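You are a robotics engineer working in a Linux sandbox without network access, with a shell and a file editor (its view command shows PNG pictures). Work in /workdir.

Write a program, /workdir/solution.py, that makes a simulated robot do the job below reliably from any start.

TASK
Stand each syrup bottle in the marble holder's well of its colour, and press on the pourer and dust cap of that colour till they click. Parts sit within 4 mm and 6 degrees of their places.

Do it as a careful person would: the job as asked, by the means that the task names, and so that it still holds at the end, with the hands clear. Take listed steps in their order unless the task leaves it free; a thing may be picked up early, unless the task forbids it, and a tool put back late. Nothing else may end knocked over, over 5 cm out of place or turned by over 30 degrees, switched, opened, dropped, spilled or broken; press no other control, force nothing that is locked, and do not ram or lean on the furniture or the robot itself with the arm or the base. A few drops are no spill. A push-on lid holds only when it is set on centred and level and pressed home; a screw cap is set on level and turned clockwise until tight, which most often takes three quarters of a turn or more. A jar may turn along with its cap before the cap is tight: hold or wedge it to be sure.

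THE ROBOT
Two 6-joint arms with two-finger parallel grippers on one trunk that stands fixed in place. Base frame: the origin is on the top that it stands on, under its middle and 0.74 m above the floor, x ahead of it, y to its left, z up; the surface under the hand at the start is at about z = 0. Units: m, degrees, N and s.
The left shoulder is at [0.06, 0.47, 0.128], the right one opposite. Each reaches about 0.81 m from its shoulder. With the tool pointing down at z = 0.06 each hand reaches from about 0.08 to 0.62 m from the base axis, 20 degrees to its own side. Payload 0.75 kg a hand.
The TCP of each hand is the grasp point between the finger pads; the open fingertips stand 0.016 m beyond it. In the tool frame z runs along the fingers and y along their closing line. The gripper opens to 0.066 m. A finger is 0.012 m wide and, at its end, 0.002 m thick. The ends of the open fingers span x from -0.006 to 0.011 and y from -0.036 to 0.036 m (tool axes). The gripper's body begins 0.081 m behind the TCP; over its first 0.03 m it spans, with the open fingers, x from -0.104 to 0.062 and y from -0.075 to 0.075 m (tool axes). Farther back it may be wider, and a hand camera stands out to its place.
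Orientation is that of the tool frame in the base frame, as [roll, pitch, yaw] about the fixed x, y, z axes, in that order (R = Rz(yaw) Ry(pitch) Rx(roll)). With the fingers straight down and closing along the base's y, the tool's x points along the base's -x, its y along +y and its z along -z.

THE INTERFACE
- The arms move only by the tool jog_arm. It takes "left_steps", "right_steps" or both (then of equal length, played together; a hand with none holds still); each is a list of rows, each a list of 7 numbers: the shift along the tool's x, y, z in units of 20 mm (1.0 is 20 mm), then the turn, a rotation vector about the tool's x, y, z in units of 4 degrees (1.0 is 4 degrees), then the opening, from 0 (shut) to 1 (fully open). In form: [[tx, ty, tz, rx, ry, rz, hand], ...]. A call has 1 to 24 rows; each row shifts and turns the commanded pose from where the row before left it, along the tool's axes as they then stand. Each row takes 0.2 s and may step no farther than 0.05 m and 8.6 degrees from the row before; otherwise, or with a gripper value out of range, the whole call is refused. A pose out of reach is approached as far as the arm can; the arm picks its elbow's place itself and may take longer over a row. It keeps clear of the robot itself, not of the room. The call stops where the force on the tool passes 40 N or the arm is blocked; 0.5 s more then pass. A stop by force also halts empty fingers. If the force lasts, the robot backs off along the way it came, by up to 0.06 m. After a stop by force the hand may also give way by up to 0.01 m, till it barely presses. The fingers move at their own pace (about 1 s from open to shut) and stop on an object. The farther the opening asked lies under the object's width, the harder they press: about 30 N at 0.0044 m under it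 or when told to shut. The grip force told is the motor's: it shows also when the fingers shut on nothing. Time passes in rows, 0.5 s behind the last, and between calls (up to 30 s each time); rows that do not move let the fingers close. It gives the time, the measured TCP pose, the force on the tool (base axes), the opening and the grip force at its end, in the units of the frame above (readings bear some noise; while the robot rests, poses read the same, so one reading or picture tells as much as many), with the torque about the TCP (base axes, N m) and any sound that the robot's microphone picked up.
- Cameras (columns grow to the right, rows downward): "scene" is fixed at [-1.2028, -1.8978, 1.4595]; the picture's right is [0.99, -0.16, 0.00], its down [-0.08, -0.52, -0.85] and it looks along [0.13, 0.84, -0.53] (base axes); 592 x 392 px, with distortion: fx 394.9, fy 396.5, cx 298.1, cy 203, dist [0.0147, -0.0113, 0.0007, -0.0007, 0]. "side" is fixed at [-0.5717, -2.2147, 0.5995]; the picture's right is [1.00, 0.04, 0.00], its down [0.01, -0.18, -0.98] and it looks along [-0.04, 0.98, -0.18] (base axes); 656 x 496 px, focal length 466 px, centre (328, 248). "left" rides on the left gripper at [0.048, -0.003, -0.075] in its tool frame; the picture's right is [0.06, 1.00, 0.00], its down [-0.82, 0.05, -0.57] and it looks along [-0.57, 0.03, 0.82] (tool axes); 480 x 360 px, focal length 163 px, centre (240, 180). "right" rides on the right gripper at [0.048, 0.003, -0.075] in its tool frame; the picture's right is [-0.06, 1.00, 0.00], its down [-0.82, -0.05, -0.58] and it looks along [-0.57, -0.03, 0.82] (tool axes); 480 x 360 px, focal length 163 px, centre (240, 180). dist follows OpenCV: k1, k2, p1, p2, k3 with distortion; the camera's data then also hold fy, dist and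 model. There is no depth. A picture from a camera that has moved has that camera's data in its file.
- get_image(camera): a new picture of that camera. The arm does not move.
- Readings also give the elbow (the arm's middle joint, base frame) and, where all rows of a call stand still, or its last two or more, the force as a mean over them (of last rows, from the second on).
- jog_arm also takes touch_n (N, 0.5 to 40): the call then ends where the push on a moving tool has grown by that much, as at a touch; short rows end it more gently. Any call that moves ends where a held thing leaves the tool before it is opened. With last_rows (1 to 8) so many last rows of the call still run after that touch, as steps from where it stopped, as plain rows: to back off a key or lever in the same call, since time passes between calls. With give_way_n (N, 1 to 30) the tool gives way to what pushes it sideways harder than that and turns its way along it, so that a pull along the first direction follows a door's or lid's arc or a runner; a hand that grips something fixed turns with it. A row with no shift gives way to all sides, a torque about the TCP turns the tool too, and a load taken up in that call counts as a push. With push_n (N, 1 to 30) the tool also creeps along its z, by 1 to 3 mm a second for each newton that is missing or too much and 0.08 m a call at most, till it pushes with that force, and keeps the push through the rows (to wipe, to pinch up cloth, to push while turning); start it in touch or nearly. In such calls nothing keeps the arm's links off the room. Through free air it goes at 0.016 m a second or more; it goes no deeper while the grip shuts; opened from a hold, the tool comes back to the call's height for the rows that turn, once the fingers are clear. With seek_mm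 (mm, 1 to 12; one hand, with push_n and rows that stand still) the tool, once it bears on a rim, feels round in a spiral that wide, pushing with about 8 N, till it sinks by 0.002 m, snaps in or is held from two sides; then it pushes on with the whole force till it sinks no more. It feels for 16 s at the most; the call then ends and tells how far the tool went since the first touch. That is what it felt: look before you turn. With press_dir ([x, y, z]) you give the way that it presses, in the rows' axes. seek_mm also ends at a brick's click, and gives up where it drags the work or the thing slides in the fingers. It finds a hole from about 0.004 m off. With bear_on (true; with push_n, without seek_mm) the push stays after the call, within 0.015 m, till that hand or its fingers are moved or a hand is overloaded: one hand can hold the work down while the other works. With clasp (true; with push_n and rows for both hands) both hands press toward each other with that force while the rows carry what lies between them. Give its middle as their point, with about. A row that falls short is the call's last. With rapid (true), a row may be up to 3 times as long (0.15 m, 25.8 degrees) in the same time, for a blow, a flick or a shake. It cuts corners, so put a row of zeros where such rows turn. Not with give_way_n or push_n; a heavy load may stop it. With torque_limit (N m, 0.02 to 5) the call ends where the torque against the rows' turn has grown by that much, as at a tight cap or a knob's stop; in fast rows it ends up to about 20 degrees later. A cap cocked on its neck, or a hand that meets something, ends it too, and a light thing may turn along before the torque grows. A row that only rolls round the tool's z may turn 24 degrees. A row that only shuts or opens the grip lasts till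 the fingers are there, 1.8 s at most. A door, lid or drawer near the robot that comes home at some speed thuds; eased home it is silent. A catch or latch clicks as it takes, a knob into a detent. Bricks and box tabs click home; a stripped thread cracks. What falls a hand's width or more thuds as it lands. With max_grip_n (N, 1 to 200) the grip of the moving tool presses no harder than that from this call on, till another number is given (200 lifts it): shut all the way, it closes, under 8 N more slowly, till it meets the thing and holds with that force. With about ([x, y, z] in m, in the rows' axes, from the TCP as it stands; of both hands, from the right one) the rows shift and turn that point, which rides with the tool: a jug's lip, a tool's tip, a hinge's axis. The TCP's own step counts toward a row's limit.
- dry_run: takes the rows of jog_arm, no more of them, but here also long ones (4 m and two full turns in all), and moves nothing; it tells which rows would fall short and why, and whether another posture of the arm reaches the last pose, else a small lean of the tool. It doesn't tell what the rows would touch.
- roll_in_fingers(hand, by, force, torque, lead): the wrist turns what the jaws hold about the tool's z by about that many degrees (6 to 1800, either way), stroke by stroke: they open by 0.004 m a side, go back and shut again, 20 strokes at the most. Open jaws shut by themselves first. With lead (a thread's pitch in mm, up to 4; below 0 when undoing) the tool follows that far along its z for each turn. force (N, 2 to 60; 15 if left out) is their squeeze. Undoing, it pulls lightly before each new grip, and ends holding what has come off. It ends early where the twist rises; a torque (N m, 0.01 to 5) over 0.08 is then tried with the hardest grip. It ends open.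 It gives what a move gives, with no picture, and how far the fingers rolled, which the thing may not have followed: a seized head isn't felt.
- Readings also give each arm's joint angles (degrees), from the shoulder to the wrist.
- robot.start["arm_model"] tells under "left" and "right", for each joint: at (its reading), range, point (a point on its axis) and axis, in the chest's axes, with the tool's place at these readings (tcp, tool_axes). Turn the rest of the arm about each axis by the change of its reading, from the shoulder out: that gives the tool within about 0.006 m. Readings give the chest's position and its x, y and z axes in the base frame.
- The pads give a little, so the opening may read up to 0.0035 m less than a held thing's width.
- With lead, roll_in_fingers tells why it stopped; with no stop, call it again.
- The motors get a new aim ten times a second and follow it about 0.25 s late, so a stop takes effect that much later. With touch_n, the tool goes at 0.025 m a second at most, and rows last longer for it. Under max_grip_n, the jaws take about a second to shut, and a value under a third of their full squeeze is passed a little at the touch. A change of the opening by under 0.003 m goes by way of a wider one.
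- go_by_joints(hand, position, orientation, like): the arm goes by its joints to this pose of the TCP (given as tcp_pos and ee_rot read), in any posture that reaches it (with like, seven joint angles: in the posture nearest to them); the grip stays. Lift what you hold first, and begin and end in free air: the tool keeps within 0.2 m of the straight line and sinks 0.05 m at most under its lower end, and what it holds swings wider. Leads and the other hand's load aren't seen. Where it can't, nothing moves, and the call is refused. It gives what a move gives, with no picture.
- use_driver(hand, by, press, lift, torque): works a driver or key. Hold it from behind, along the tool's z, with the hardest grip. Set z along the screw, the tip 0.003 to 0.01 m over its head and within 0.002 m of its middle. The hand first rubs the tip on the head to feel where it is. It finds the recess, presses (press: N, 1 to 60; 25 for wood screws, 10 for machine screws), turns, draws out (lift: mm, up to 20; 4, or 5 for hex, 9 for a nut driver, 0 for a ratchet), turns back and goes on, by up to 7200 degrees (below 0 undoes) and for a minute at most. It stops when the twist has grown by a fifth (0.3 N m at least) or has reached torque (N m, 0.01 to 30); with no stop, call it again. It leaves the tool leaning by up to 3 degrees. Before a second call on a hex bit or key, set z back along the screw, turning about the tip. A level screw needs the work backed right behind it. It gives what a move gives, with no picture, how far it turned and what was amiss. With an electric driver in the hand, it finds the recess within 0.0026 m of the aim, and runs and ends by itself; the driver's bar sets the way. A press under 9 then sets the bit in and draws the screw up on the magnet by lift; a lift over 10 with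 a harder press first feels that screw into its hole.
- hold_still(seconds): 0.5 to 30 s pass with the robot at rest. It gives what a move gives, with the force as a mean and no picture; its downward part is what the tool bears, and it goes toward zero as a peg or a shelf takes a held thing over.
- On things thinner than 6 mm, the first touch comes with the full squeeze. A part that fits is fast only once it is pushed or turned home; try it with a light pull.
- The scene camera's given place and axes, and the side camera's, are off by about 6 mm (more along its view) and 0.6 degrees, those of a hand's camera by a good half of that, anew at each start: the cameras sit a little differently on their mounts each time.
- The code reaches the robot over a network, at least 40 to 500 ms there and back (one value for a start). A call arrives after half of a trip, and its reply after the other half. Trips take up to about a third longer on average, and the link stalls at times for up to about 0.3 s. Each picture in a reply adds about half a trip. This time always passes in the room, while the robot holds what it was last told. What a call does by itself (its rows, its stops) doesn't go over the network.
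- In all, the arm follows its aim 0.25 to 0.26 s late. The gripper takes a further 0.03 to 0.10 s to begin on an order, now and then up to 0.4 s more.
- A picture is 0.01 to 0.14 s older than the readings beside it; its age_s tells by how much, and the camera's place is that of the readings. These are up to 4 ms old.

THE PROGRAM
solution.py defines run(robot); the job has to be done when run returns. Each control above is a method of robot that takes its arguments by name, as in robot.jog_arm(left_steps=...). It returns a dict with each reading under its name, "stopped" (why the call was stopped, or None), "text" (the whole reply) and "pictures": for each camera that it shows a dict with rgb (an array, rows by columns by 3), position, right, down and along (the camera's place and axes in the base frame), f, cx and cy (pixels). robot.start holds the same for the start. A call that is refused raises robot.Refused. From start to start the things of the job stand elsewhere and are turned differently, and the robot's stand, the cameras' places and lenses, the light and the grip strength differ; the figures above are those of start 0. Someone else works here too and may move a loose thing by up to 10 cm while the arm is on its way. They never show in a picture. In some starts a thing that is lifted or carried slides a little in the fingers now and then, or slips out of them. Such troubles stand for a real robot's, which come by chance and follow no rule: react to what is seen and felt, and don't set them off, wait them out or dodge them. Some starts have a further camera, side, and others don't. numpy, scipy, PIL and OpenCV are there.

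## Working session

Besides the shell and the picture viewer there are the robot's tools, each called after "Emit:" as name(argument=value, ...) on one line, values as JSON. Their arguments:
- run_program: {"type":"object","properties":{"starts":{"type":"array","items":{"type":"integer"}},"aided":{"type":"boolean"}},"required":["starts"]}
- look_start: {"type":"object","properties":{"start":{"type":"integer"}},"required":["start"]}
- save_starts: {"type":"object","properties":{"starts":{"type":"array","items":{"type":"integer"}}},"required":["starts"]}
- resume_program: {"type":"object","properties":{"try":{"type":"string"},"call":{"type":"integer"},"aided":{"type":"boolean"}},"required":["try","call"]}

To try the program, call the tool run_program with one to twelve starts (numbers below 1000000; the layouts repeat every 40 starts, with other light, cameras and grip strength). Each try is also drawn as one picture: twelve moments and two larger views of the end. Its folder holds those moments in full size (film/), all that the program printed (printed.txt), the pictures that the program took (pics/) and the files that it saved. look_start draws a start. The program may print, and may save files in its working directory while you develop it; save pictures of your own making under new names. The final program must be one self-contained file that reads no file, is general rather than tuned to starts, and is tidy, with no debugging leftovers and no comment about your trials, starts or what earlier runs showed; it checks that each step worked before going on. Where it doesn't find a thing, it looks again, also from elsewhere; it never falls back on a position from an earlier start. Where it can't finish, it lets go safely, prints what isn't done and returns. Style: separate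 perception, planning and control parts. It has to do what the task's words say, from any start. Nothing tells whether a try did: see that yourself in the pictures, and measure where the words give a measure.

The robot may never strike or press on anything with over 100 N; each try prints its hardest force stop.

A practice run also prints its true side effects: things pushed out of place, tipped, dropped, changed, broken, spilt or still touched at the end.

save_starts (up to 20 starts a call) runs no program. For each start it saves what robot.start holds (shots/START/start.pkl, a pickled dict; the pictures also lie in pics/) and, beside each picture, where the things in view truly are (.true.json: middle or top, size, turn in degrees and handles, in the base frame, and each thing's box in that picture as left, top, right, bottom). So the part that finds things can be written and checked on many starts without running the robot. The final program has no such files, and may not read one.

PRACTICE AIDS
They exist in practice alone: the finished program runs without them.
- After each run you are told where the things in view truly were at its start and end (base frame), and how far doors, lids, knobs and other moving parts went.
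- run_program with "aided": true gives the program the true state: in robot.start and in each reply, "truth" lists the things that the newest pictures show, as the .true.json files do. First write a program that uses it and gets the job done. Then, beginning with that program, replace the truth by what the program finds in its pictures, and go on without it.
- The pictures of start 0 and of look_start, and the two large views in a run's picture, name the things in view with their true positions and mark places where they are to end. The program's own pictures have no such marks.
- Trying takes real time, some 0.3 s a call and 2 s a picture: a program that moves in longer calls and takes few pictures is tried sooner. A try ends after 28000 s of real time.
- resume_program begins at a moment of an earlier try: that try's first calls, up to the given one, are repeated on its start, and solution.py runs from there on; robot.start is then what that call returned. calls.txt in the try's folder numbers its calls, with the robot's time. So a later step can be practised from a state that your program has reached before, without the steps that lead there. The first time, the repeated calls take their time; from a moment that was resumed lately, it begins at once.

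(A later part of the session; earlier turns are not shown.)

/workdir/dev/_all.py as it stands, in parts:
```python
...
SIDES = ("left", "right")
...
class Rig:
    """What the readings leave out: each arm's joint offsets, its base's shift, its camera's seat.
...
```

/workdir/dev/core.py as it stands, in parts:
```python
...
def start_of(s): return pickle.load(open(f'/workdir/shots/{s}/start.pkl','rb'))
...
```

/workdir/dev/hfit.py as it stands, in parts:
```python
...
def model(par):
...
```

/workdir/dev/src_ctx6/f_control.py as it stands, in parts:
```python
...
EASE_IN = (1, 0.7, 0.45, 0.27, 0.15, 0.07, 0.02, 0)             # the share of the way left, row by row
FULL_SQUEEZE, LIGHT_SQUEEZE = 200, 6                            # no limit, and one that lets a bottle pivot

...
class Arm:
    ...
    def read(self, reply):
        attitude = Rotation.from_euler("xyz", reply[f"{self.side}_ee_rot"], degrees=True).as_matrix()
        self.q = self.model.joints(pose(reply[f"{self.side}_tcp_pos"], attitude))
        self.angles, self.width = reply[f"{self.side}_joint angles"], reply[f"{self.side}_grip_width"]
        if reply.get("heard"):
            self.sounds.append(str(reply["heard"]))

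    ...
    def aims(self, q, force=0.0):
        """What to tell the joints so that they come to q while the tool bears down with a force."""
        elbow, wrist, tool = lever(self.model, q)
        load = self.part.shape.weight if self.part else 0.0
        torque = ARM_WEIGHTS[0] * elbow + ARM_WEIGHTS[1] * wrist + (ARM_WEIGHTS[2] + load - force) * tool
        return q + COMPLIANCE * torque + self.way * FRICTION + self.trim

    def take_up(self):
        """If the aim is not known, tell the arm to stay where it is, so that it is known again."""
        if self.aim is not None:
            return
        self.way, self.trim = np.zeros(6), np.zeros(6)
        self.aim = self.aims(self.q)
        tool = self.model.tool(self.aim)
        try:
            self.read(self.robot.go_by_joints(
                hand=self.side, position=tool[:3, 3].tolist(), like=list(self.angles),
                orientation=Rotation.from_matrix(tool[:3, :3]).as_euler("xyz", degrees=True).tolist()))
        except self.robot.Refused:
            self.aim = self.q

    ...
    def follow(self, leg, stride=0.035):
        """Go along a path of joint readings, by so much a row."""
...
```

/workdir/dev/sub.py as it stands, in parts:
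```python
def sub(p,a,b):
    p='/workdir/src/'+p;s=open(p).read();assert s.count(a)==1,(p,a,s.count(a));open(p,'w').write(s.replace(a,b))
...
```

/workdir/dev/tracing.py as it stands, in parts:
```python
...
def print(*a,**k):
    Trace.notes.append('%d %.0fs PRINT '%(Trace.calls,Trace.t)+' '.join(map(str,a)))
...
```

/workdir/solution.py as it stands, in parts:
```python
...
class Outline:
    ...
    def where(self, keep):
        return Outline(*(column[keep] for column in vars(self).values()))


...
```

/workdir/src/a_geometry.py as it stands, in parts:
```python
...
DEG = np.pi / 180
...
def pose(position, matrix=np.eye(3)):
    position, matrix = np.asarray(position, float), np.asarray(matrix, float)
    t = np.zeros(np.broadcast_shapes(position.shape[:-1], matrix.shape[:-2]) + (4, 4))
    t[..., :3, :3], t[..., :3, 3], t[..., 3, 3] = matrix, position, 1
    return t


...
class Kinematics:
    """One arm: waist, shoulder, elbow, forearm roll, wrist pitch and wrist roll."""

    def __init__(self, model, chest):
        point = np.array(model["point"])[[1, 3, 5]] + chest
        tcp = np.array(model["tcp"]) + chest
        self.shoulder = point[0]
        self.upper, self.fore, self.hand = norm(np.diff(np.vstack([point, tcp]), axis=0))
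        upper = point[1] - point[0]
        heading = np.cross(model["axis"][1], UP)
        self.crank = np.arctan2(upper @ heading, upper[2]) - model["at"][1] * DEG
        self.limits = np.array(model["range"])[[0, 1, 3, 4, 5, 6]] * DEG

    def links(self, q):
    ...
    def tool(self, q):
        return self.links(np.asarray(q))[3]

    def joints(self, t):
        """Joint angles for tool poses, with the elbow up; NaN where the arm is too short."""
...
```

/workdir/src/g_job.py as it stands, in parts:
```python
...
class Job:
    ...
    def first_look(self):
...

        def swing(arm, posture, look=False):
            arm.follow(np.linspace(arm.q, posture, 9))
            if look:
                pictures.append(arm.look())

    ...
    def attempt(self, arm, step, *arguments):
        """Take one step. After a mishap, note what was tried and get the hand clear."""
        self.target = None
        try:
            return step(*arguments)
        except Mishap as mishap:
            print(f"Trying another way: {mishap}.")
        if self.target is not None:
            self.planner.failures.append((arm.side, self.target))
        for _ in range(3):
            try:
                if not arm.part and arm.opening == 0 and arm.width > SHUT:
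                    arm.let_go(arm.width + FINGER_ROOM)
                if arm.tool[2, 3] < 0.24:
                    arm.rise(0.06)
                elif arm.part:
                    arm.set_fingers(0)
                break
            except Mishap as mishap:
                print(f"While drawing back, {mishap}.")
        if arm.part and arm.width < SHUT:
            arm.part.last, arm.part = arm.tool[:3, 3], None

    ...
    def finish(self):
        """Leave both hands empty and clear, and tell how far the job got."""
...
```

```bash
cd /workdir && cat src/d_scene.py; sed -n 55,145p src/e_plan.py
```

```text
# ---- the scene: where the holder, the furniture and the parts are ----

def drum_distance(points, low, high, radius):
    """Signed distances from a cylinder about the z axis."""
    x, y, z = np.moveaxis(points, -1, 0)
    out, up = np.hypot(x, y) - radius, np.maximum(low - z, z - high)
    return np.hypot(np.maximum(out, 0), np.maximum(up, 0)) + np.minimum(np.maximum(out, up), 0)


def box_distance(points, at, size):
    """Signed distances from a box that stands on the z = 0 of its pose."""
    beyond = abs(carry(inverse(at), points) - UP * size[2] / 2) - np.asarray(size) / 2
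    return norm(np.maximum(beyond, 0)) + np.minimum(beyond.max(axis=-1), 0)


class TableMap:
    """What the pictures show at each spot of the table."""

    CELL, LOW, HIGH = 0.005, np.array([-0.2, -0.8]), np.array([0.85, 0.8])

    def __init__(self, pictures):
        x, y = np.meshgrid(*(np.arange(a, b, self.CELL) for a, b in zip(self.LOW, self.HIGH)), indexing="ij")
        self.spots = np.dstack([x, y, 0 * x])
        self.floor, self.raised = (self.shares(pictures, height) for height in (0, STAND_SIZE[2]))

    def shares(self, pictures, height):
        """The share of the views in which each spot at this height shows as wood, white or dark."""
        views = []
        for picture in pictures:
            camera = picture.camera
            seen = carry(inverse(camera), self.spots + UP * height)
            pixels = picture.pixels(seen)
            clear = picture.sample(cv2.dilate(picture.hand(), np.ones((9, 9))), pixels, outside=1) == 0
            clear &= (seen[..., 2] > 0.02) & (norm(seen) < 2.5 * camera[2, 3])
            views.append(np.where(clear, picture.sample(picture.classes, pixels), 255))
        count = np.maximum((np.array(views) != 255).sum(axis=0), 1)
        return {name: (np.array(views) == CLASS[name]).sum(axis=0) / count for name in ("wood", "white", "dark")}

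    def bare(self, margin):
        """The spots with nothing but table round them."""
        wood = (self.floor["wood"] > 0.4).astype(np.uint8)
        return self.spots[cv2.distanceTransform(wood, cv2.DIST_L2, 3) * self.CELL > margin]

    def rectangle(self, evidence, size, headings, open_back=False):
        """The pose at which a rectangle best covers the evidence while its border avoids it."""
        reach = int(norm(size[:2]) / 2 / self.CELL) + 6
        offsets = self.CELL * np.dstack(np.meshgrid(*[np.arange(-reach, reach + 1)] * 2, indexing="ij"))
        best = (0.35, None)
        for heading in headings:
            local = offsets @ turn(2, heading)[:2, :2]
            beyond = (abs(local) - size[:2] / 2).max(axis=-1)
            kernel = np.clip(-beyond / self.CELL * 2, -1, 1) * (beyond < 0.015) * np.where(beyond > -0.015, 1, 0.4)
            kernel *= local[..., 1] < 0 if open_back else 1
            score = cv2.filter2D(evidence.astype(np.float32), -1, kernel / abs(kernel).sum(),
                                 borderType=cv2.BORDER_CONSTANT)
            if score.max() > best[0]:
                best = (score.max(), pose(self.spots.reshape(-1, 3)[score.argmax()], turn(2, heading)))
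        return best[1]

    def stand(self):
        wood = np.maximum(self.floor["wood"], self.raised["wood"])
        evidence = np.clip(self.raised["dark"] - 3 * wood - 2 * self.raised["white"], -1, 1)
        return self.rectangle(evidence, STAND_SIZE, np.arange(0, 180, 2) * DEG)

    def leaflet(self):
        evidence = np.clip(np.minimum(2 * self.floor["white"], 1) - 3 * self.floor["wood"], -1, 1)
        return self.rectangle(evidence, LEAFLET_SIZE, np.arange(-130, -50, 1.5) * DEG, open_back=True)


@dataclass
class Candidate:
    shape: Shape
    pose: np.ndarray
    score: float
    pictures: list  # those that show it best

    def meets(self, other):
        return norm((carry(self.pose, self.shape.heart) - carry(other.pose, other.shape.heart))[:2]) < 0.025


class Scene:
    def __init__(self):
        self.holder = self.stand = self.leaflet = self.table = None
        self.parts = []
        for colour in COLOURS:
            stack = [Part(shape, colour) for shape in SHAPES]
            for base, top in zip(stack, stack[1:]):
                base.top, top.base = top, base
            self.parts += stack

    def map_table(self, pictures):
        self.table = TableMap(pictures)
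        stand, leaflet = self.table.stand(), self.table.leaflet()
        self.stand = self.stand if stand is None else stand
        self.leaflet = self.leaflet if leaflet is None else leaflet

    def place_holder(self, at):
        self.holder = at
        self.restack()

    def restack(self):
        """Let the parts that are done go along with what bears them."""
        for part in self.parts:
            if part.done:
                part.pose = self.home(part) if part.in_place else None

    def home(self, part):
        """The pose in which a part is to end."""
        well = carry(self.holder, well_middle(part.colour) * [1, 1, 0])
        return pose(well + UP * sum(below.shape.seat for below in part.stack))

    def blocks(self):
        """The poses and sizes of the things that parts may stand on."""
        return [(at, size) for at, size in ((self.holder, HOLDER_SIZE), (self.stand, STAND_SIZE)) if at is not None]

    def placed(self, but=()):
        return [part for part in self.parts if part.pose is not None and part not in but]

    def holder_mask(self, picture, holder):
        """A mask of what hides the holder if it stands at a pose."""
        mask = picture.hand()
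        for part in self.placed():
            if part.pose[2, 3] + part.shape.height > HOLDER_SIZE[2] + 0.005:
                at = holder @ inverse(self.holder) @ part.pose if part.done else part.pose
                picture.paint_shape(mask, part.shape, at)
        return mask

    def view(self, picture, point, but=()):
        """A picture with its camera's pose and a mask of what may hide a point from it."""
        camera, mask = picture.camera, picture.hand()
        eye = camera[:3, 3]
        for part in self.placed(but):
            if norm(carry(part.pose, UP * part.shape.height / 2) - eye) < norm(point - eye):
                picture.paint_shape(mask, part.shape, part.pose)
        for at, size in self.blocks():
            if box_distance(np.linspace(eye, point, 60), at, size).min() < -0.003:
                picture.paint(mask, carry(inverse(camera) @ at, corners(size)))
        return picture, camera, mask

    def colour_view(self, picture, part):
        """A picture with its camera's pose and a mask of what else may show the part's colour."""
        camera, mask = picture.camera, picture.hand()
        for other in self.placed(but=[part]):
            if other.colour == part.colour:
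                picture.paint_shape(mask, other.shape, other.pose)
        x, y = np.diag([LABEL_SIZE[0] + 0.004, LABEL_SIZE[1] + 0.012, 0])[:2] / 2
        label = label_middle(part.colour) + np.array([x + y, x - y, y - x, -x - y])
        picture.paint(mask, carry(inverse(camera) @ self.holder, np.vstack([label, label[1::2] * [1, 1, 0]])))
        if self.leaflet is not None:
            u, v = np.meshgrid(np.linspace(-0.5, 0.5, 9), np.linspace(0.03, 1, 9))
            face = np.dstack([u * LEAFLET_SIZE[0], v * LEAFLET_SETBACK - LEAFLET_SIZE[1] / 2, v * LEAFLET_SIZE[2]])
            picture.paint(mask, carry(inverse(camera) @ self.leaflet, face.reshape(-1, 3)))
        return picture, camera, cv2.dilate(mask, np.ones((3, 3)))

    def supports(self, spot, play=0.012):
        """The heights at which a thing may rest at a spot."""
        heights = [0.0]
        for at, size in self.blocks():
            beyond = (abs(carry(inverse(at), spot)[:2]) - size[:2] / 2).max()
            if beyond < play:
                heights = [size[2]] + (heights if beyond > -play else [])
        return heights

    def guesses(self, part, views):
        """The poses of a part that the patches of its colour suggest, the likeliest first."""
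        shape, found = part.shape, []
        upright, lying = [np.eye(3)], list(level_axis(np.arange(0, 360, 36) * DEG))
        patches = [(view, pixels) for view in views for pixels in view[0].blobs(part.colour, 10, view[2])]
        for (view, pixels), height, attitudes in itertools.product(
                sorted(patches, key=lambda p: -len(p[1])), (0.0, STAND_SIZE[2], HOLDER_SIZE[2]), (upright, lying)):
            picture, camera, _ = view
            rise = shape.radius if attitudes is lying else shape.heart[2]
            heart = picture.on_plane(pixels.mean(axis=0), height + rise)
            area = len(pixels) * (carry(inverse(camera), heart)[2] / picture.focal) ** 2
            known = any(score > 0.55 and norm(heart - spot) < 0.004 and kind is attitudes
                        for score, _, spot, kind in found)
            if (not known and height in self.supports(heart) and 0.7 < area / shape.radius ** 2 < 16
                    and (heart[:2] > TableMap.LOW).all() and (heart[:2] < TableMap.HIGH).all()):
                poses = [shape.about(heart, attitude) for attitude in attitudes]
                scores = [likeness(*view, part, at)[0] for at in poses]
                found.append((max(scores), poses[np.argmax(scores)], heart, attitudes))
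        return [at for score, at, _, _ in sorted(found, key=lambda g: -g[0])[:16] if score > 0.3]

    def lodgings(self, part):
        """The poses in which a bottle that has been carried may have come down in a well."""
        taken = [other.colour for other in self.parts if other.shape is BOTTLE and other.done]
        return [self.holder @ shifted(at, well_middle(colour)) for colour in COLOURS for at in LODGED
                if part.shape is BOTTLE and part.attempts and colour not in taken]

    def candidates(self, part, pictures):
        """The ways in which the pictures agree that a part may rest, the likeliest first."""
        views, found = [self.colour_view(picture, part) for picture in pictures], []
        for guise in [part] + ([replace(part, shape=SUNK_CAP)] if part.shape is CAP and part.attempts else []):
            for at in self.guesses(guise, views) + self.lodgings(guise):
                if guise is part or not lies(at) and abs(at[2, 3] - STAND_SIZE[2]) < 0.001:
                    scores, weights = np.array([likeness(*view, guise, at) for view in views]).T
                    best = [pictures[i] for i in np.argsort(-scores * weights)[:3] if weights[i] > 0]
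                    score = weights @ (scores - 0.35) * (0.85 if lies(at) else 1)
                    found.append(Candidate(guise.shape, at, score, best))
        return sorted((c for c in found if c.score > 0.12), key=lambda c: -c.score)

    def refine(self, part, candidates):
        """Give a part the shape and pose of that candidate for one spot which its edges bear out best."""
        candidates = [replace(c, pose=at) for c in candidates for at in c.shape.both_ways(c.pose)]
        fits = [self.measure(replace(part, shape=c.shape), c.pictures, c.pose, upward=0.002, reaches=(3, 2, 1.5))
                for c in candidates]
        best, fit = max(zip(candidates, fits), key=lambda pair: pair[0].score * max(pair[1].quality, 0.3))
        part.shape, part.pose = best.shape, fit.pose if fit.quality > 0.45 else best.pose

    def measure(self, part, pictures, guess, sideways=0.008, upward=0.003, reaches=(6, 4, 3, 2, 1.5)):
        """Fit a resting part to its edges in the pictures.

        A first picture leaves the distance open, so with several the fit begins all along its ray.
        """
        guess = part.shape.at_rest(guess)
        turns = [0.7, 0.7, 20] if lies(guess) else [5, 5, 0.02] if leans(guess) else [0.02] * 3
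        spread = np.r_[sideways, sideways, upward, np.array(turns) * DEG]
        heart = carry(guess, part.shape.heart)
        views = [self.view(picture, heart, but=[part]) for picture in pictures]
        start = guess
        if len(views) > 1:
            ray = unit(heart - views[0][1][:3, 3])
            start = max((fit_outline(views, outline_of(part), guess, spread, (4, 2), shifted(guess, ray * step))
                         for step in np.arange(-4, 5) * upward), key=lambda fit: fit.matched).pose
            reaches = (2, 1.5)
        return fit_outline(views, outline_of(part), guess, spread, reaches, start)

    def measure_holder(self, pictures):
        views = [(picture, picture.camera, self.holder_mask(picture, self.holder)) for picture in pictures]
        spread = [0.004] * 3 + [0.7 * DEG] * 3
        return fit_outline(views, lambda eye: HOLDER_OUTLINE, self.holder, spread, (4, 3, 2, 1.5))

    def shows_home(self, part, pictures, doubt=0):
        """Whether the nearest of the pictures show a part in its place, with `doubt` edge points to spare."""
        home = self.home(part)
        nearest = sorted(pictures, key=lambda picture: norm((picture.camera - home)[:3, 3]))[:4]
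        fits = [self.measure(part, [picture], home, 0.003, 0.002) for picture in nearest]
        matched = sum(fit.matched for fit in fits if norm((fit.pose - home)[:3, 3]) < 0.008)
        return matched - doubt > max(15, 0.45 * sum(fit.expected for fit in fits))

    def confirms(self, part, pictures):
        """Whether the pictures leave no doubt that a part is where it was last seen."""
        if part.pose is None:
            return False
        scores, weights = np.array([likeness(*self.colour_view(p, part), part, part.pose) for p in pictures]).T
        return weights @ (scores - 0.35) >= 0

    def recognise(self, part, picture):
        """The pose of a part in a near picture: about where it was last seen, or else anywhere; or None."""
        shape, view = part.shape, self.colour_view(picture, part)
        heart = carry(part.pose, shape.heart)
        patches = picture.blobs(part.colour, 10, view[2])
        spots = [heart] + [picture.on_plane(pixels.mean(axis=0), heart[2]) for pixels in patches]
        reluctance = np.interp(norm(view[1][:3, 3] - heart), [0.13, 0.17], [0.03, 0.2])  # from afar, ends look alike

        def rated(guesses):
            for fit in (self.measure(part, [picture], at) for guess in guesses for at in shape.both_ways(guess)):
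                score, weight = likeness(*view, part, fit.pose, 0.001)
                stayed = norm(carry(fit.pose, shape.heart) - heart) < 0.008
                flipped = shape is CAP and stayed and fit.pose[:3, 2] @ part.pose[:3, 2] < -0.7
                if fit.matched > 12 and (weight < 0.5 and stayed or score > (0.15 if shape is BOTTLE else 0.5)):
                    yield fit.matched / (fit.expected + 10) - flipped * reluctance, fit.pose

        found = list(rated([shifted(part.pose, spot - heart) for spot in spots if norm(spot - heart) < 0.02]))
        if all(quality < 0.64 for quality, _ in found):
            found += [(quality - 0.08, at) for quality, at in rated(self.guesses(part, [view]))]
        return max([(0.47, None)] + found, key=lambda rating: rating[0])[1]

    def find(self, parts, pictures):
        """Give poses to as many of the parts as the pictures show, each patch to one part only."""
        def worth(choice):
            chosen = [c for c in choice if c]
            clash = any(a.meets(b) for a, b in itertools.combinations(chosen, 2))
            return -1 if clash else sum(np.sqrt(c.score) for c in chosen)

        for part in parts:
            part.shape, part.pose = part.shape.whole, None
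        for part in parts:
            if (part.base is None or part.base.in_place) and self.shows_home(part, pictures, doubt=12):
                part.pose = self.home(part)
        for colour in COLOURS:
            rivals = [part for part in parts if part.colour == colour and part.pose is None]
            options = [self.candidates(part, pictures) for part in rivals]
            choices = max(itertools.product(*(candidates + [None] for candidates in options)), key=worth)
            for part, candidates, choice in zip(rivals, options, choices):
                if choice:
                    self.refine(part, [c for c in candidates if c.meets(choice) and c.score <= choice.score][:3])

    def reconsider(self, top, pictures):
        """Of a part and those that bear it, the lowest that shows up away from its place is to be done again."""
        for part in top.stack:
            if not self.shows_home(part, pictures):
                part.done = False
                self.restack()
                self.find([part], pictures)
                if part.pose is not None and not self.near_home(part):
                    return
                part.shape, part.done = part.shape.whole, True
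                self.restack()

    def near_home(self, part):
        """Whether a part was found so near its place that it must be there."""
        miss = (part.pose - self.home(part))[:3, 3]
        return norm(miss) < 0.012 if part.shape is BOTTLE else norm(miss[:2]) < 0.03


def aligned(tool, grip, goal):
    """The pose nearest to `tool` at which a part, held at `grip`, has its foot and axis at a goal's."""
    axis = tool[:3, :3] @ grip[:3, 2]
    swing = np.cross(axis, goal[:3, 2])
    matrix = rotation(unit(swing) * np.arctan2(norm(swing), axis @ goal[:3, 2])) @ tool[:3, :3]
    return pose(goal[:3, 3] - matrix @ grip[:3, 3], matrix)


def lookout(tool):
    """The pose from which a goal is looked at before the hand goes down to it."""
    return shifted(tool, 0.066 * UP - 0.035 * tool[..., :3, 2])


def parting(part, home):
    """How far the fingers open to let go of a part. A thin-walled cap that was pressed on may cling to one."""
    return FULL_OPENING if home and part.shape is CAP else part.shape.width + FINGER_ROOM


def raising(at):
    """The poses of a fallen bottle that is raised over the rim of its foot, to stand where it lay."""
    leans = np.linspace(90, 0, 19) * DEG
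    attitudes = turn(2, np.arctan2(at[1, 2], at[0, 2])) @ turn(1, leans)
    dragged = 2 * BOTTLE.radius * np.minimum((90 * DEG - leans) / (60 * DEG), 1)
    rims = at[:3, 3] - UP * BOTTLE.radius + np.outer(dragged, at[:3, 2])
    return pose(rims - BOTTLE.radius * attitudes[:, :, 0], attitudes)


def neck_shifts(at):
    """How the neck of a fallen bottle moves while it is raised."""
    necks = carry(raising(at), UP * BOTTLE.hold)
    return necks - necks[0]


def lever(arm, q):
    """How the heights of the elbow, the wrist and the tool change with each joint."""
    elbow, wrist, _, tool = arm.links(np.asarray(q)[..., None, :] + 1e-5 * np.eye(7, 6, -1))
    return [(z[..., 1:] - z[..., :1]) / 1e-5 for z in (elbow[..., 2], wrist[..., 2], tool[..., 2, 3])]


class Obstacles:
    """Signed distances from everything that one arm must not touch."""

    def __init__(self, scene, rig, side, other_joints, but=(), standing_on=None):
        other = other_side(side)
        self.scene, self.floor = scene, 0.0
        self.boxes = scene.blocks()
        if standing_on is not None:  # the fingers have to come near what the part stands on
            self.floor = -0.01
            self.boxes = [(at, size - 0.01 * UP * (abs(size[2] - standing_on) < 0.008)) for at, size in self.boxes]
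        self.drums = [(part.pose, solid[0][0], solid[-1][0], max(0.006, max(r for _, r in solid)))
                      for part in scene.placed(but) for solid in part.shape.solids]
        self.drums += [(np.eye(4), 0, 0.035, 0.056), (np.eye(4), 0, 0.085, 0.042),
                       (pose([0.01, 0, 0.04], turn(1, -12 * DEG)), 0, 0.9, 0.024)]  # the mast
        for arm in rig.arms.values():
            foot = pose(arm.shoulder * [1, 1, 0])
            self.drums += [(foot, 0, 0.025, 0.104), (foot, 0, 0.08, 0.075), (foot, 0, 0.16, 0.055)]
        self.other = np.vstack([limb_points(rig.arms[other], other_joints),
                                carry(rig.tool(other, other_joints), PALM[::12] * [0.6, 0.6, 0.7])])

    def distance(self, points):
        flat = points.reshape(-1, 3)
        from_other_arm = cKDTree(self.other).query(flat, distance_upper_bound=0.2)[0] - 0.07
        nearest = np.minimum(flat[:, 2] - self.floor, from_other_arm)
        for at, size in self.boxes:
            near = flat[:, 2] < size[2] + 0.06
            nearest[near] = np.minimum(nearest[near], box_distance(flat[near], at, size))
        if self.scene.leaflet is not None:
            face = unit([0, -LEAFLET_SIZE[2], LEAFLET_SETBACK])
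            over_face = (carry(inverse(self.scene.leaflet), flat) + [0, LEAFLET_SIZE[1] / 2, 0]) @ face
            from_leaflet = np.maximum(box_distance(flat, self.scene.leaflet, LEAFLET_SIZE), over_face) - 0.004
            nearest = np.minimum(nearest, from_leaflet)
        for at, low, high, radius in self.drums:
            reach = high + radius + 0.06
            x, y, z = (flat - at[:3, 3]).T
            near = (abs(x) < reach) & (abs(y) < reach) & (z < reach)
            nearest[near] = np.minimum(nearest[near], drum_distance(carry(inverse(at), flat[near]), low, high, radius))
        return nearest.reshape(points.shape[:-1])


class Reach:
    """What one arm can do among the obstacles, with a given opening and load."""

    def __init__(self, rig, side, obstacles, opening, held=None):
        self.rig, self.side, self.arm, self.obstacles, self.held = rig, side, rig.arms[side], obstacles, held
        finger = FINGER + [0, opening / 2, 0]
        self.points = self.hand = np.vstack([finger, finger * [1, -1, 1], PALM])
        if held:
            shape, grip = held
            load = [rings(np.vstack([solid, np.mean(solid[:2], axis=0)]), 10) for solid in shape.solids]
```

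```bash
cd /workdir && cat dev/sub.py dev/core.py dev/ev.sh; ls dev runs; ls runs/028* | head -40
```

```text
def sub(p,a,b):
    p='/workdir/src/'+p;s=open(p).read();assert s.count(a)==1,(p,a,s.count(a));open(p,'w').write(s.replace(a,b))
def between(p,a,b,new):
    p='/workdir/src/'+p;s=open(p).read();assert s.count(a)==1,(p,a,s.count(a));i=s.index(a);j=s.index(b,i) if b else len(s);open(p,'w').write(s[:i]+new+s[j:])
import glob,sys
def source(pats='abcdefgh'):
    return ''.join(open(f).read() for f in sorted(glob.glob('/workdir/src/*.py')) if f.split('/')[-1][0] in pats)
open('/workdir/dev/_all.py','w').write(source())
from _all import *
import pickle
from util import load,pics,sheet,img
def start_of(s): return pickle.load(open(f'/workdir/shots/{s}/start.pkl','rb'))
def bgr(p,g=1): return np.clip((p.rgb[...,::-1]/255.)**(1/g)*255,0,255).astype(np.uint8).copy()
PAL=np.array([[0,0,0],[0,0,255],[0,255,255],[0,200,0],[200,0,160],[70,100,140],[230,230,230],[60,60,60]],np.uint8)
#!/bin/bash
cd /workdir; for d in runs/$1_*; do n=$(grep -h "PRINT\|INJECT\|TRUTH\|FIND\|HOME\|STOPP\|thud\|Traceback" $d/notes.txt | grep -v "All parts"| sed -E 's/ [0-9]+s / /; s/PRINT //; s/Trying another way: //; s/; the commanded pose is now the measured one//; s/; lining it up again//' | cut -c1-${2:-130}); [ -n "$n" ] && echo "# $d" && echo "$n"; done
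dev:
_all.py
both_branches.txt
bq.py
cal1.pkl
cal1.py
cal2.py
chk.py
chroma.py
cols.py
core.py
ctx.py
det.py
dims.py
dims2.py
dims3.py
e1.py
e2.py
e3.py
e4.py
e5.py
e6.py
e7.py
ev.sh
ex2lib.py
ex3lib.py
explib.py
fing.py
first.py
fitbody.py
held.py
held2.py
hfit.py
home.py
home2.py
hue.pkl
hue.py
kin.py
kp.py
lag.py
lay.py
layouts.py
lg.py
lying.pkl
maps.py
maps0.png
maps1.png
mk.sh
ov.py
ovl.py
pl.py
pl0.txt
pl1.txt
rec.py
resnap.py
rig0.pkl
rig3.pkl
rig3c.py
rp.py
rs.py
seat.py
seatb.py
sh.py
short.py
shp.py
src_ctx6
sub.py
sv.pkl
sv.py
t1.py
t2.py
t3.py
t4.py
t49.py
t59.py
t73.py
top.py
tracing.py
tt.py
util.py
v.png

runs:
002_start1
004_start0
005_start0
006_start0
006_start29
006_start3
007_start3
008_start3
009_start3
010_start3
011_start3
012_start14
012_start19
012_start28
012_start4
012_start6
012_start7
013_start0
013_start5
014_start0
014_start1
014_start10
014_start11
014_start12
014_start2
014_start3
014_start4
014_start6
014_start7
014_start8
014_start9
015_start10
015_start13
015_start20
015_start28
015_start29
015_start3
015_start31
015_start7
016_start1
016_start16
016_start28
016_start5
017_start48
017_start49
017_start55
017_start57
017_start58
017_start61
017_start62
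017_start63
017_start64
017_start65
017_start66
017_start67
018_start58
018_start70
018_start72
018_start73
018_start74
018_start75
018_start76
018_start77
018_start78
018_start79
019_start40
019_start42
019_start44
019_start46
019_start49
019_start51
019_start52
019_start54
019_start59
019_start73
020_start59
021_start49
022_start41
022_start49
022_start59
022_start73
023_start41
024_start41
024_start43
024_start55
024_start59
024_start60
024_start73
025_start80
025_start81
025_start82
025_start83
025_start84
025_start85
025_start86
025_start87
025_start88
025_start89
025_start90
025_start91
026_start81
026_start83
026_start86
026_start88
027_start100
027_start101
027_start102
027_start90
027_start92
027_start93
027_start94
027_start95
027_start96
027_start97
027_start98
027_start99
028_start103
028_start104
028_start105
028_start106
028_start107
028_start108
028_start109
028_start110
028_start111
028_start112
runs/028_start103:
calls.txt
film
film.png
pics
printed.txt
solution.py

runs/028_start104:
calls.txt
film
film.png
pics
printed.txt
solution.py

runs/028_start105:
calls.txt
film
film.png
pics
printed.txt
solution.py

runs/028_start106:
calls.txt
film
film.png
pics
printed.txt
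solution.py

runs/028_start107:
calls.txt
film
film.png
pics
printed.txt
solution.py
```

```bash
cd /workdir && cat src/c_parts.py | head -20; grep -n "class Rig" -A95 src/*.py | sed 's/^src\/[a-z_]*.py[-:]//' ; cat runs/028_start111/printed.txt; cat runs/028_start111/calls.txt; ls shots
```

```text
# ---- the parts, whose outlines depend on where they are seen from ----

def contour(profile, eye, edge, spacing):
    """The outline of a convex solid of revolution as it is seen from `eye`."""
    height, radius = np.asarray(profile, float).T
    out, bearing = np.hypot(eye[0], eye[1]) + 1e-9, np.arctan2(eye[1], eye[0])
    faces = np.vstack([[0, -1], unit(np.c_[np.diff(height), -np.diff(radius)]), [0, 1]])
    parts = []
    for i, (z, r) in enumerate(zip(height, radius)):
        rim = Outline.circle(UP * z, r, max(12, int(2 * np.pi * r / spacing)), edge)
        facing = [n[0] * (rim.outward @ eye - r) + n[1] * (eye[2] - z) > 0 for n in faces[i:i + 2]]
        sharp = unit(faces[i] + faces[i + 1])
        rim.outward = sharp[0] * rim.outward + sharp[1] * UP
        parts.append(rim.where(facing[0] != facing[1]))
        n = faces[i + 1]
        cosine = (r - n[1] / n[0] * (eye[2] - z)) / out if n[0] > 1e-6 else 2
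        for angle in bearing + np.array([-1, 1]) * np.arccos(cosine) if abs(cosine) < 1 else ():
            ray = np.array([np.cos(angle), np.sin(angle), 0])
349:class Rig:
350-    """What the readings leave out: each arm's joint offsets, its base's shift, its camera's seat.
351-
352-    These and the holder's pose are solved for together from sightings of holder and fingers.
353-    """
354-
355-    SPREAD = np.r_[np.array([0.7, 0.6, 0.6, 2.5, 2.5, 3.0]) * DEG, 0.008, 0.004, 0.003,
356-                   [0.004] * 3, [0.25 * DEG] * 3]
357-    JITTER = np.diag(np.r_[[0.0003] * 3, [0.06 * DEG] * 3] ** 2)
358-
359-    def __init__(self, start):
360-        chest = np.array(start["chest position"])
361-        self.arms, self.seats, self.errors = {}, {}, {side: np.zeros(15) for side in SIDES}
362-        self.holders, self.sightings = [], []
363-        for side in SIDES:
364-            model = start["arm_model"][side]
365-            self.arms[side] = Kinematics(model, chest)
366-            tool = pose(np.array(model["tcp"]) + chest, square_up(np.array(model["tool_axes"]).T))
367-            self.seats[side] = inverse(tool) @ self.read_camera(start["pictures"][side])
368-
369-    @staticmethod
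370-    def read_camera(data):
371-        return pose(data["position"], square_up(np.array([data["right"], data["down"], data["along"]]).T))
372-
373-    def picture(self, side, data, opening):
374-        joints = self.arms[side].joints(self.read_camera(data) @ inverse(self.seats[side]))
375-        return Picture(data, side, joints, opening, self)
376-
377-    def tool(self, side, joints):
378-        """Where the tool truly is at these joint readings."""
379-        error = self.errors[side]
380-        return shifted(self.arms[side].tool(joints + error[:6]), error[6:9])
381-
382-    def joints(self, side, tool):
383-        """The joint readings at which the tool truly is at this pose."""
384-        error = self.errors[side]
385-        return self.arms[side].joints(shifted(tool, -error[6:9])) - error[:6]
386-
387-    def mount(self, side):
388-        return nudged(self.seats[side], self.errors[side][9:])
389-
390-    @property
391-    def holder(self):
392-        x, y, heading = self.holders[-1]
393-        return pose([x, y, 0], turn(2, heading))
394-
395-    def place_holder(self, at):
396-        """Begin anew with the holder's pose; earlier sightings keep the pose that it had then."""
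397-        self.holders.append(np.array([at[0, 3], at[1, 3], np.arctan2(at[1, 0], at[0, 0])]))
398-
399-    def add(self, picture, fit, of_holder=True):
400-        camera = picture.camera if of_holder else self.mount(picture.side)
401-        axes = np.kron(np.eye(2), camera[:3, :3])
402-        covariance = axes.T @ np.linalg.inv(fit.information + 100 * np.eye(6)) @ axes + self.JITTER
403-        self.sightings.append((picture.side, picture.joints, len(self.holders) - 1 if of_holder else None,
404-                               inverse(camera) @ fit.pose, np.linalg.inv(np.linalg.cholesky(covariance))))
405-
406-    def misfit(self, sighting):
407-        side, joints, epoch, seen, whiten = sighting
408-        expected = inverse(self.mount(side))
409-        if epoch is not None:
410-            x, y, heading = self.holders[epoch]
411-            expected = expected @ inverse(self.tool(side, joints)) @ pose([x, y, 0], turn(2, heading))
412-        return whiten @ difference(expected, seen)
413-
414-    def solve(self, rounds=4):
415-        blocks = [self.errors[side] for side in SIDES] + self.holders
416-        starts = np.cumsum([0] + [len(block) for block in blocks])
417-        stiffness = np.r_[self.SPREAD ** -2, self.SPREAD ** -2, np.zeros(3 * len(self.holders))]
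418-        for number in range(rounds):
419-            matrix, pull = np.diag(stiffness + 1e-3), -stiffness * np.concatenate(blocks)
420-            for sighting in self.sightings:
421-                misfit, slope = self.misfit(sighting), np.zeros((6, starts[-1]))
422-                for index in [SIDES.index(sighting[0])] + ([] if sighting[2] is None else [2 + sighting[2]]):
423-                    for i in range(len(blocks[index])):
424-                        blocks[index][i] += 1e-6
425-                        slope[:, starts[index] + i] = (self.misfit(sighting) - misfit) / 1e-6
426-                        blocks[index][i] -= 1e-6
427-                weight = 1 / (1 + misfit @ misfit / 25) if number or rounds == 1 else 1.0
428-                matrix += weight * slope.T @ slope
429-                pull -= weight * slope.T @ misfit
430-            step = np.linalg.solve(matrix, pull)
431-            for block, first in zip(blocks, starts):
432-                block += step[first:first + len(block)]
433-        self.covariance = np.linalg.inv(matrix)
numpy/linalg/_linalg.py:2431: RuntimeWarning: invalid value encountered in det
  r = _umath_linalg.det(a, signature=signature)
Not done: red bottle, red pourer, red dust cap, yellow bottle, yellow pourer, yellow dust cap, green bottle, green pourer, green dust cap, purple bottle, purple pourer, purple dust cap.
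Traceback (most recent call last):
  File "solution.py", line 2197, in run
    job.get_bearings()
    ~~~~~~~~~~~~~~~~^^
  File "solution.py", line 1895, in get_bearings
    pictures = self.first_look()
  File "solution.py", line 1873, in first_look
    self.attempt(arm, swing, arm, self.planner.rest[arm.side])
    ~~~~~~~~~~~~^^^^^^^^^^^^^^^^^^^^^^^^^^^^^^^^^^^^^^^^^^^^^^
  File "solution.py", line 2113, in attempt
    return step(*arguments)
  File "solution.py", line 1868, in swing
    arm.follow(np.linspace(arm.q, posture, 9))
    ~~~~~~~~~~^^^^^^^^^^^^^^^^^^^^^^^^^^^^^^^^
  File "solution.py", line 1714, in follow
    self.take_up()
    ~~~~~~~~~~~~^^
  File "solution.py", line 1671, in take_up
    orientation=Rotation.from_matrix(tool[:3, :3]).as_euler("xyz", degrees=True).tolist()))
                ~~~~~~~~~~~~~~~~~~~~^^^^^^^^^^^^^^
  File "scipy/spatial/transform/_rotation.pyx", line 1159, in scipy.spatial.transform._rotation.Rotation.from_matrix
numpy.linalg.LinAlgError: SVD did not converge
1 1.0 s go_by_joints
2 3.6 s jog_arm
0
1
10
1000
1001
1002
1003
1004
1005
1006
1007
1008
1009
1010
1011
1012
1013
1014
1015
1016
1017
1018
1019
1020
1021
1022
1023
1024
1025
1026
1027
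1028
1029
1030
1031
1032
1033
1034
1035
1036
1037
1038
1039
11
111
12
13
14
15
16
17
18
19
2
20
21
22
23
24
25
26
27
28
29
3
30
31
32
33
34
35
36
37
38
39
4
5
6
7
8
9
```

```bash
cd /workdir/dev && cat > t111.py <<'EOF'
from core import *
import os
rows=[]
for s in sorted(int(x) for x in os.listdir('/workdir/shots')):
    st=start_of(s); rig=Rig(st)
    for side in SIDES:
        a=st[f'{side}_joint angles']
        rows.append((a[3],s,side,np.round(a,1).tolist(),np.round(st[f'{side}_tcp_pos'],3).tolist(),st[f'{side}_ee_rot']))
rows.sort()
for r in rows[:14]: print(r)
print(rows[-1])
st=start_of(111); print(st['arm_model']['right']); print(st['arm_model']['left']['range'])
z=[r[4][2] for r in rows]; print(min(z),max(z))
EOF
python t111.py
```

```text
(13.9, 111, 'left', [56.3, 48.6, 0.0, 13.9, 0.1, 119.4, 55.9], [0.351, 0.034, 0.221], [178.5, -1.1, 179.6])
(14.4, 26, 'left', [64.3, 48.2, 0.0, 14.4, 0.0, 118.7, 63.8], [0.288, -0.003, 0.222], [178.9, -0.5, 179.6])
(14.4, 1015, 'left', [64.2, 47.9, 0.0, 14.4, 0.1, 118.9, 63.8], [0.287, -0.002, 0.224], [178.9, -0.6, 179.6])
(17.1, 1031, 'left', [56.2, 46.8, 0.0, 17.1, 0.1, 117.5, 55.8], [0.351, 0.034, 0.222], [178.9, -0.8, 179.6])
(17.3, 13, 'left', [64.2, 46.7, 0.0, 17.3, 0.0, 117.3, 63.8], [0.288, -0.002, 0.222], [178.8, -0.6, 179.6])
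(18.0, 1039, 'left', [56.3, 46.4, 0.0, 18.0, 0.0, 116.9, 55.9], [0.351, 0.034, 0.221], [178.9, -0.7, 179.6])
(19.5, 39, 'left', [56.3, 45.7, 0.0, 19.5, 0.0, 116.2, 55.8], [0.35, 0.034, 0.221], [178.9, -0.8, 179.6])
(22.2, 1013, 'left', [64.1, 44.2, 0.0, 22.2, 0.0, 115.0, 63.6], [0.288, 0.001, 0.222], [178.7, -0.6, 179.6])
(22.5, 1001, 'left', [56.2, 44.1, 0.0, 22.5, 0.1, 114.7, 55.8], [0.351, 0.036, 0.221], [178.9, -0.7, 179.7])
(23.9, 23, 'left', [56.1, 43.3, 0.0, 23.9, 0.0, 114.2, 55.7], [0.35, 0.038, 0.222], [178.8, -0.8, 179.6])
(24.6, 25, 'left', [56.1, 43.0, 0.0, 24.6, 0.0, 113.7, 55.6], [0.35, 0.037, 0.222], [179.0, -0.7, 179.5])
(29.4, 4, 'right', [56.0, 40.4, 0.0, 29.4, 0.0, 111.6, 55.4], [0.349, -0.042, 0.222], [-178.9, -0.8, -179.4])
(29.5, 18, 'left', [55.9, 40.4, 0.0, 29.5, 0.0, 111.5, 55.4], [0.35, 0.042, 0.221], [178.9, -0.8, 179.6])
(29.7, 1030, 'left', [63.8, 40.3, 0.0, 29.7, 0.1, 111.3, 63.3], [0.288, 0.006, 0.222], [178.9, -0.6, 179.6])
(99.5, 1009, 'left', [-0.3, -3.8, 0.0, 99.5, 0.0, 85.4, -0.3], [0.394, 0.472, 0.202], [180.0, -1.1, -179.9])
{'at': [36.38, -10.08, 0.0, 85.26, -0.08, 105.91, 36.18], 'range': [[-175.0, 175.0], [-104.0, 70.0], [0.0, 0.0], [2.0, 178.0], [-175.0, 175.0], [-105.0, 126.0], [-175.0, 175.0]], 'point': [[0.06, -0.47, -0.048], [0.06, -0.47, 0.0], [0.06, -0.47, 0.0], [0.0649, -0.4664, 0.3058], [0.2206, -0.3517, 0.357], [0.2984, -0.2943, 0.3826], [0.2969, -0.2956, 0.2778]], 'axis': [[0.0, 0.0, 1.0], [-0.5931, 0.8051, 0.0], [0.0, 0.0, 0.0], [-0.5931, 0.8051, 0.0], [0.7783, 0.5734, 0.2558], [-0.5928, 0.8053, -0.0014], [-0.0145, -0.0124, -0.9998]], 'slides': [False, False, False, False, False, False, False], 'tcp': [0.2956, -0.2968, 0.1829], 'tool_axes': [[-0.9999, -0.0022, 0.0137], [-0.0024, 0.9999, -0.0123], [-0.0137, -0.0124, -0.9998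]]}
[[-175.0, 175.0], [-104.0, 70.0], [0.0, 0.0], [2.0, 178.0], [-175.0, 175.0], [-105.0, 126.0], [-175.0, 175.0]]
0.202 0.349
```

View /workdir/runs/028_start105/film.png

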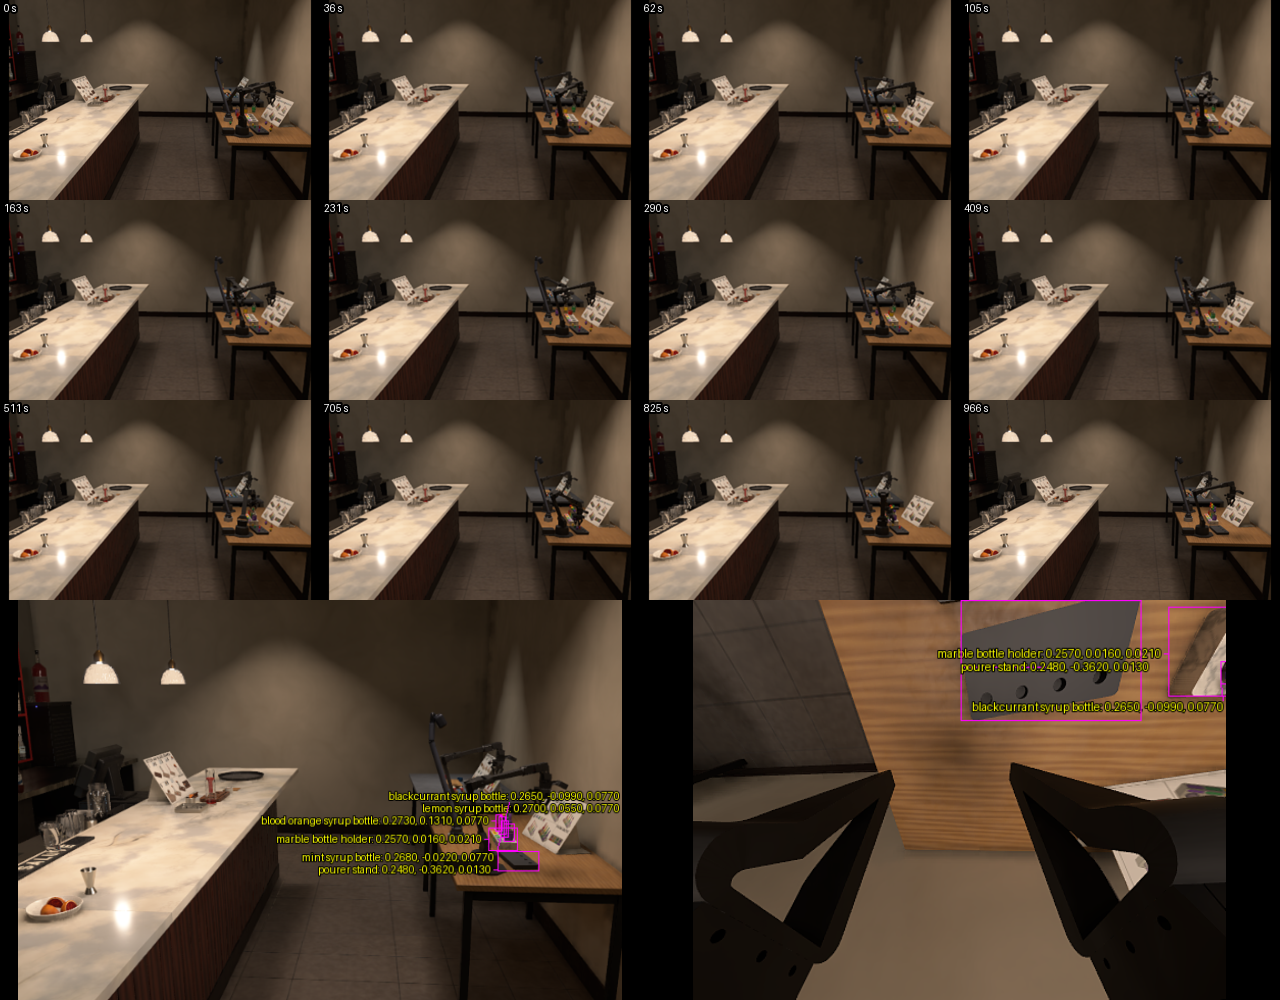

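```bash
cd /workdir/dev && cat > p111.py <<'EOF'
from sub import *
sub('a_geometry.py','''        self.limits = np.array(model["range"])[[0, 1, 3, 4, 5, 6]] * DEG
''','''        self.limits = np.array(model["range"])[self.MOVING] * DEG
        self.senses = np.where([1, 0, 0, 1, 0, 1], np.sign(model["axis"][0][2]), 1)

    def from_readings(self, angles):
        return np.array(angles)[self.MOVING] * self.senses * DEG
''')
sub('a_geometry.py','''wrist pitch and wrist roll."""

''','''wrist pitch and wrist roll."""

    MOVING = [0, 1, 3, 4, 5, 6]  # these joints' places among the seven that the robot tells

''')
sub('f_control.py','''FULL_SQUEEZE, LIGHT''','''STRETCHED = 20 * DEG                                            # an elbow bent less is ill told by the tool's pose
FULL_SQUEEZE, LIGHT''')
sub('f_control.py','''        self.q = self.model.joints(pose(reply[f"{self.side}_tcp_pos"], attitude))
        self.angles, self.width = reply[f"{self.side}_joint angles"], reply[f"{self.side}_grip_width"]
''','''        q = self.model.joints(pose(reply[f"{self.side}_tcp_pos"], attitude))
        self.angles, self.width = reply[f"{self.side}_joint angles"], reply[f"{self.side}_grip_width"]
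        self.q = q if q[2] > STRETCHED else self.model.from_readings(self.angles)
''')
sub('f_control.py','''    def take_up(self):
        """If the aim is not known, tell the arm to stay where it is, so that it is known again."""
        if self.aim is not None:
            return
        self.way, self.trim = np.zeros(6), np.zeros(6)
        self.aim = self.aims(self.q)
''','''    def take_up(self):
        """If the aim is not known, tell the arm to stay where it is, so that it is known again."""
        if self.aim is None:
            self.step_to(self.q)

    def step_to(self, q):
        """Let the robot itself take the arm to a nearby posture."""
        self.way, self.trim = np.zeros(6), np.zeros(6)
        self.aim = self.aims(q)
''')
sub('g_job.py','''        def swing(arm, posture, look=False):
            arm.follow(''','''        def swing(arm, posture, look=False):
            if arm.q[2] < STRETCHED:
                arm.step_to(arm.q + 0.25 * (posture - arm.q))
            arm.follow(''')
sub('g_job.py','''        except Mishap as mishap:
            print(f"Trying another way: {mishap}.")''','''        except (Mishap, np.linalg.LinAlgError) as mishap:
            print(f"Trying another way: {mishap}.")''')
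sub('g_job.py','''    except Mishap as mishap:
        print(f"Giving up: {mishap}.")
    finally:
        job.finish()''','''    except Exception as trouble:  # whatever it is, the hands have to end empty and clear
        print(f"Giving up: {trouble}.")
    job.finish()''')
EOF
python p111.py && ./mk.sh final && cd /workdir && awk 'length>120' solution.py; python -m pyflakes solution.py 2>/dev/null; cd dev && cat > t111b.py <<'EOF'
from core import *
import os
class R: pass
worst=0
for s in sorted(int(x) for x in os.listdir('/workdir/shots')):
    r=R(); r.start=start_of(s); job=Job(r)
    for a in job.arms.values():
        assert not np.isnan(a.q).any()
        d=abs(a.model.from_readings(a.angles)-a.q).max()/DEG; worst=max(worst,d)
        if a.q[2]<STRETCHED:
            rest=job.planner.rest[a.side]
            path=a.model.tool(np.linspace(a.q,rest,9))[:,:3,3]
            print(s,a.side,np.round(a.q/DEG,1),np.round((a.q+.25*(rest-a.q))/DEG,1),np.round(path[:,2],3))
print(worst)
EOF
python t111b.py
```

```text
13 left [-64.2  46.7  17.3  -0.  117.3 -63.8] [-48.2  30.2  36.9   0.  113.8 -47.8] [0.22 0.25 0.27 0.29 0.31 0.31 0.32 0.31 0.3 ]
26 left [-64.3  48.2  14.4  -0.  118.7 -63.8] [-48.2  31.4  34.8   0.  114.8 -47.8] [0.22 0.25 0.28 0.29 0.31 0.32 0.32 0.31 0.3 ]
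111 left [-56.3  48.6  13.9  -0.1 119.4 -55.9] [-42.2  31.7  34.4  -0.1 115.4 -41.9] [0.22 0.25 0.27 0.29 0.31 0.32 0.32 0.31 0.3 ]
1015 left [-64.2  47.9  14.4  -0.1 118.9 -63.8] [-48.2  31.1  34.8  -0.1 115.  -47.8] [0.23 0.25 0.28 0.3  0.31 0.32 0.32 0.31 0.3 ]
1031 left [-56.2  46.8  17.1  -0.1 117.5 -55.8] [-42.2  30.3  36.8  -0.1 113.9 -41.8] [0.22 0.25 0.27 0.29 0.31 0.31 0.32 0.31 0.3 ]
1039 left [-56.3  46.4  18.   -0.  116.9 -55.9] [-42.2  30.   37.5   0.  113.5 -41.9] [0.22 0.25 0.27 0.29 0.31 0.31 0.32 0.31 0.3 ]
0.6889778867315708
```

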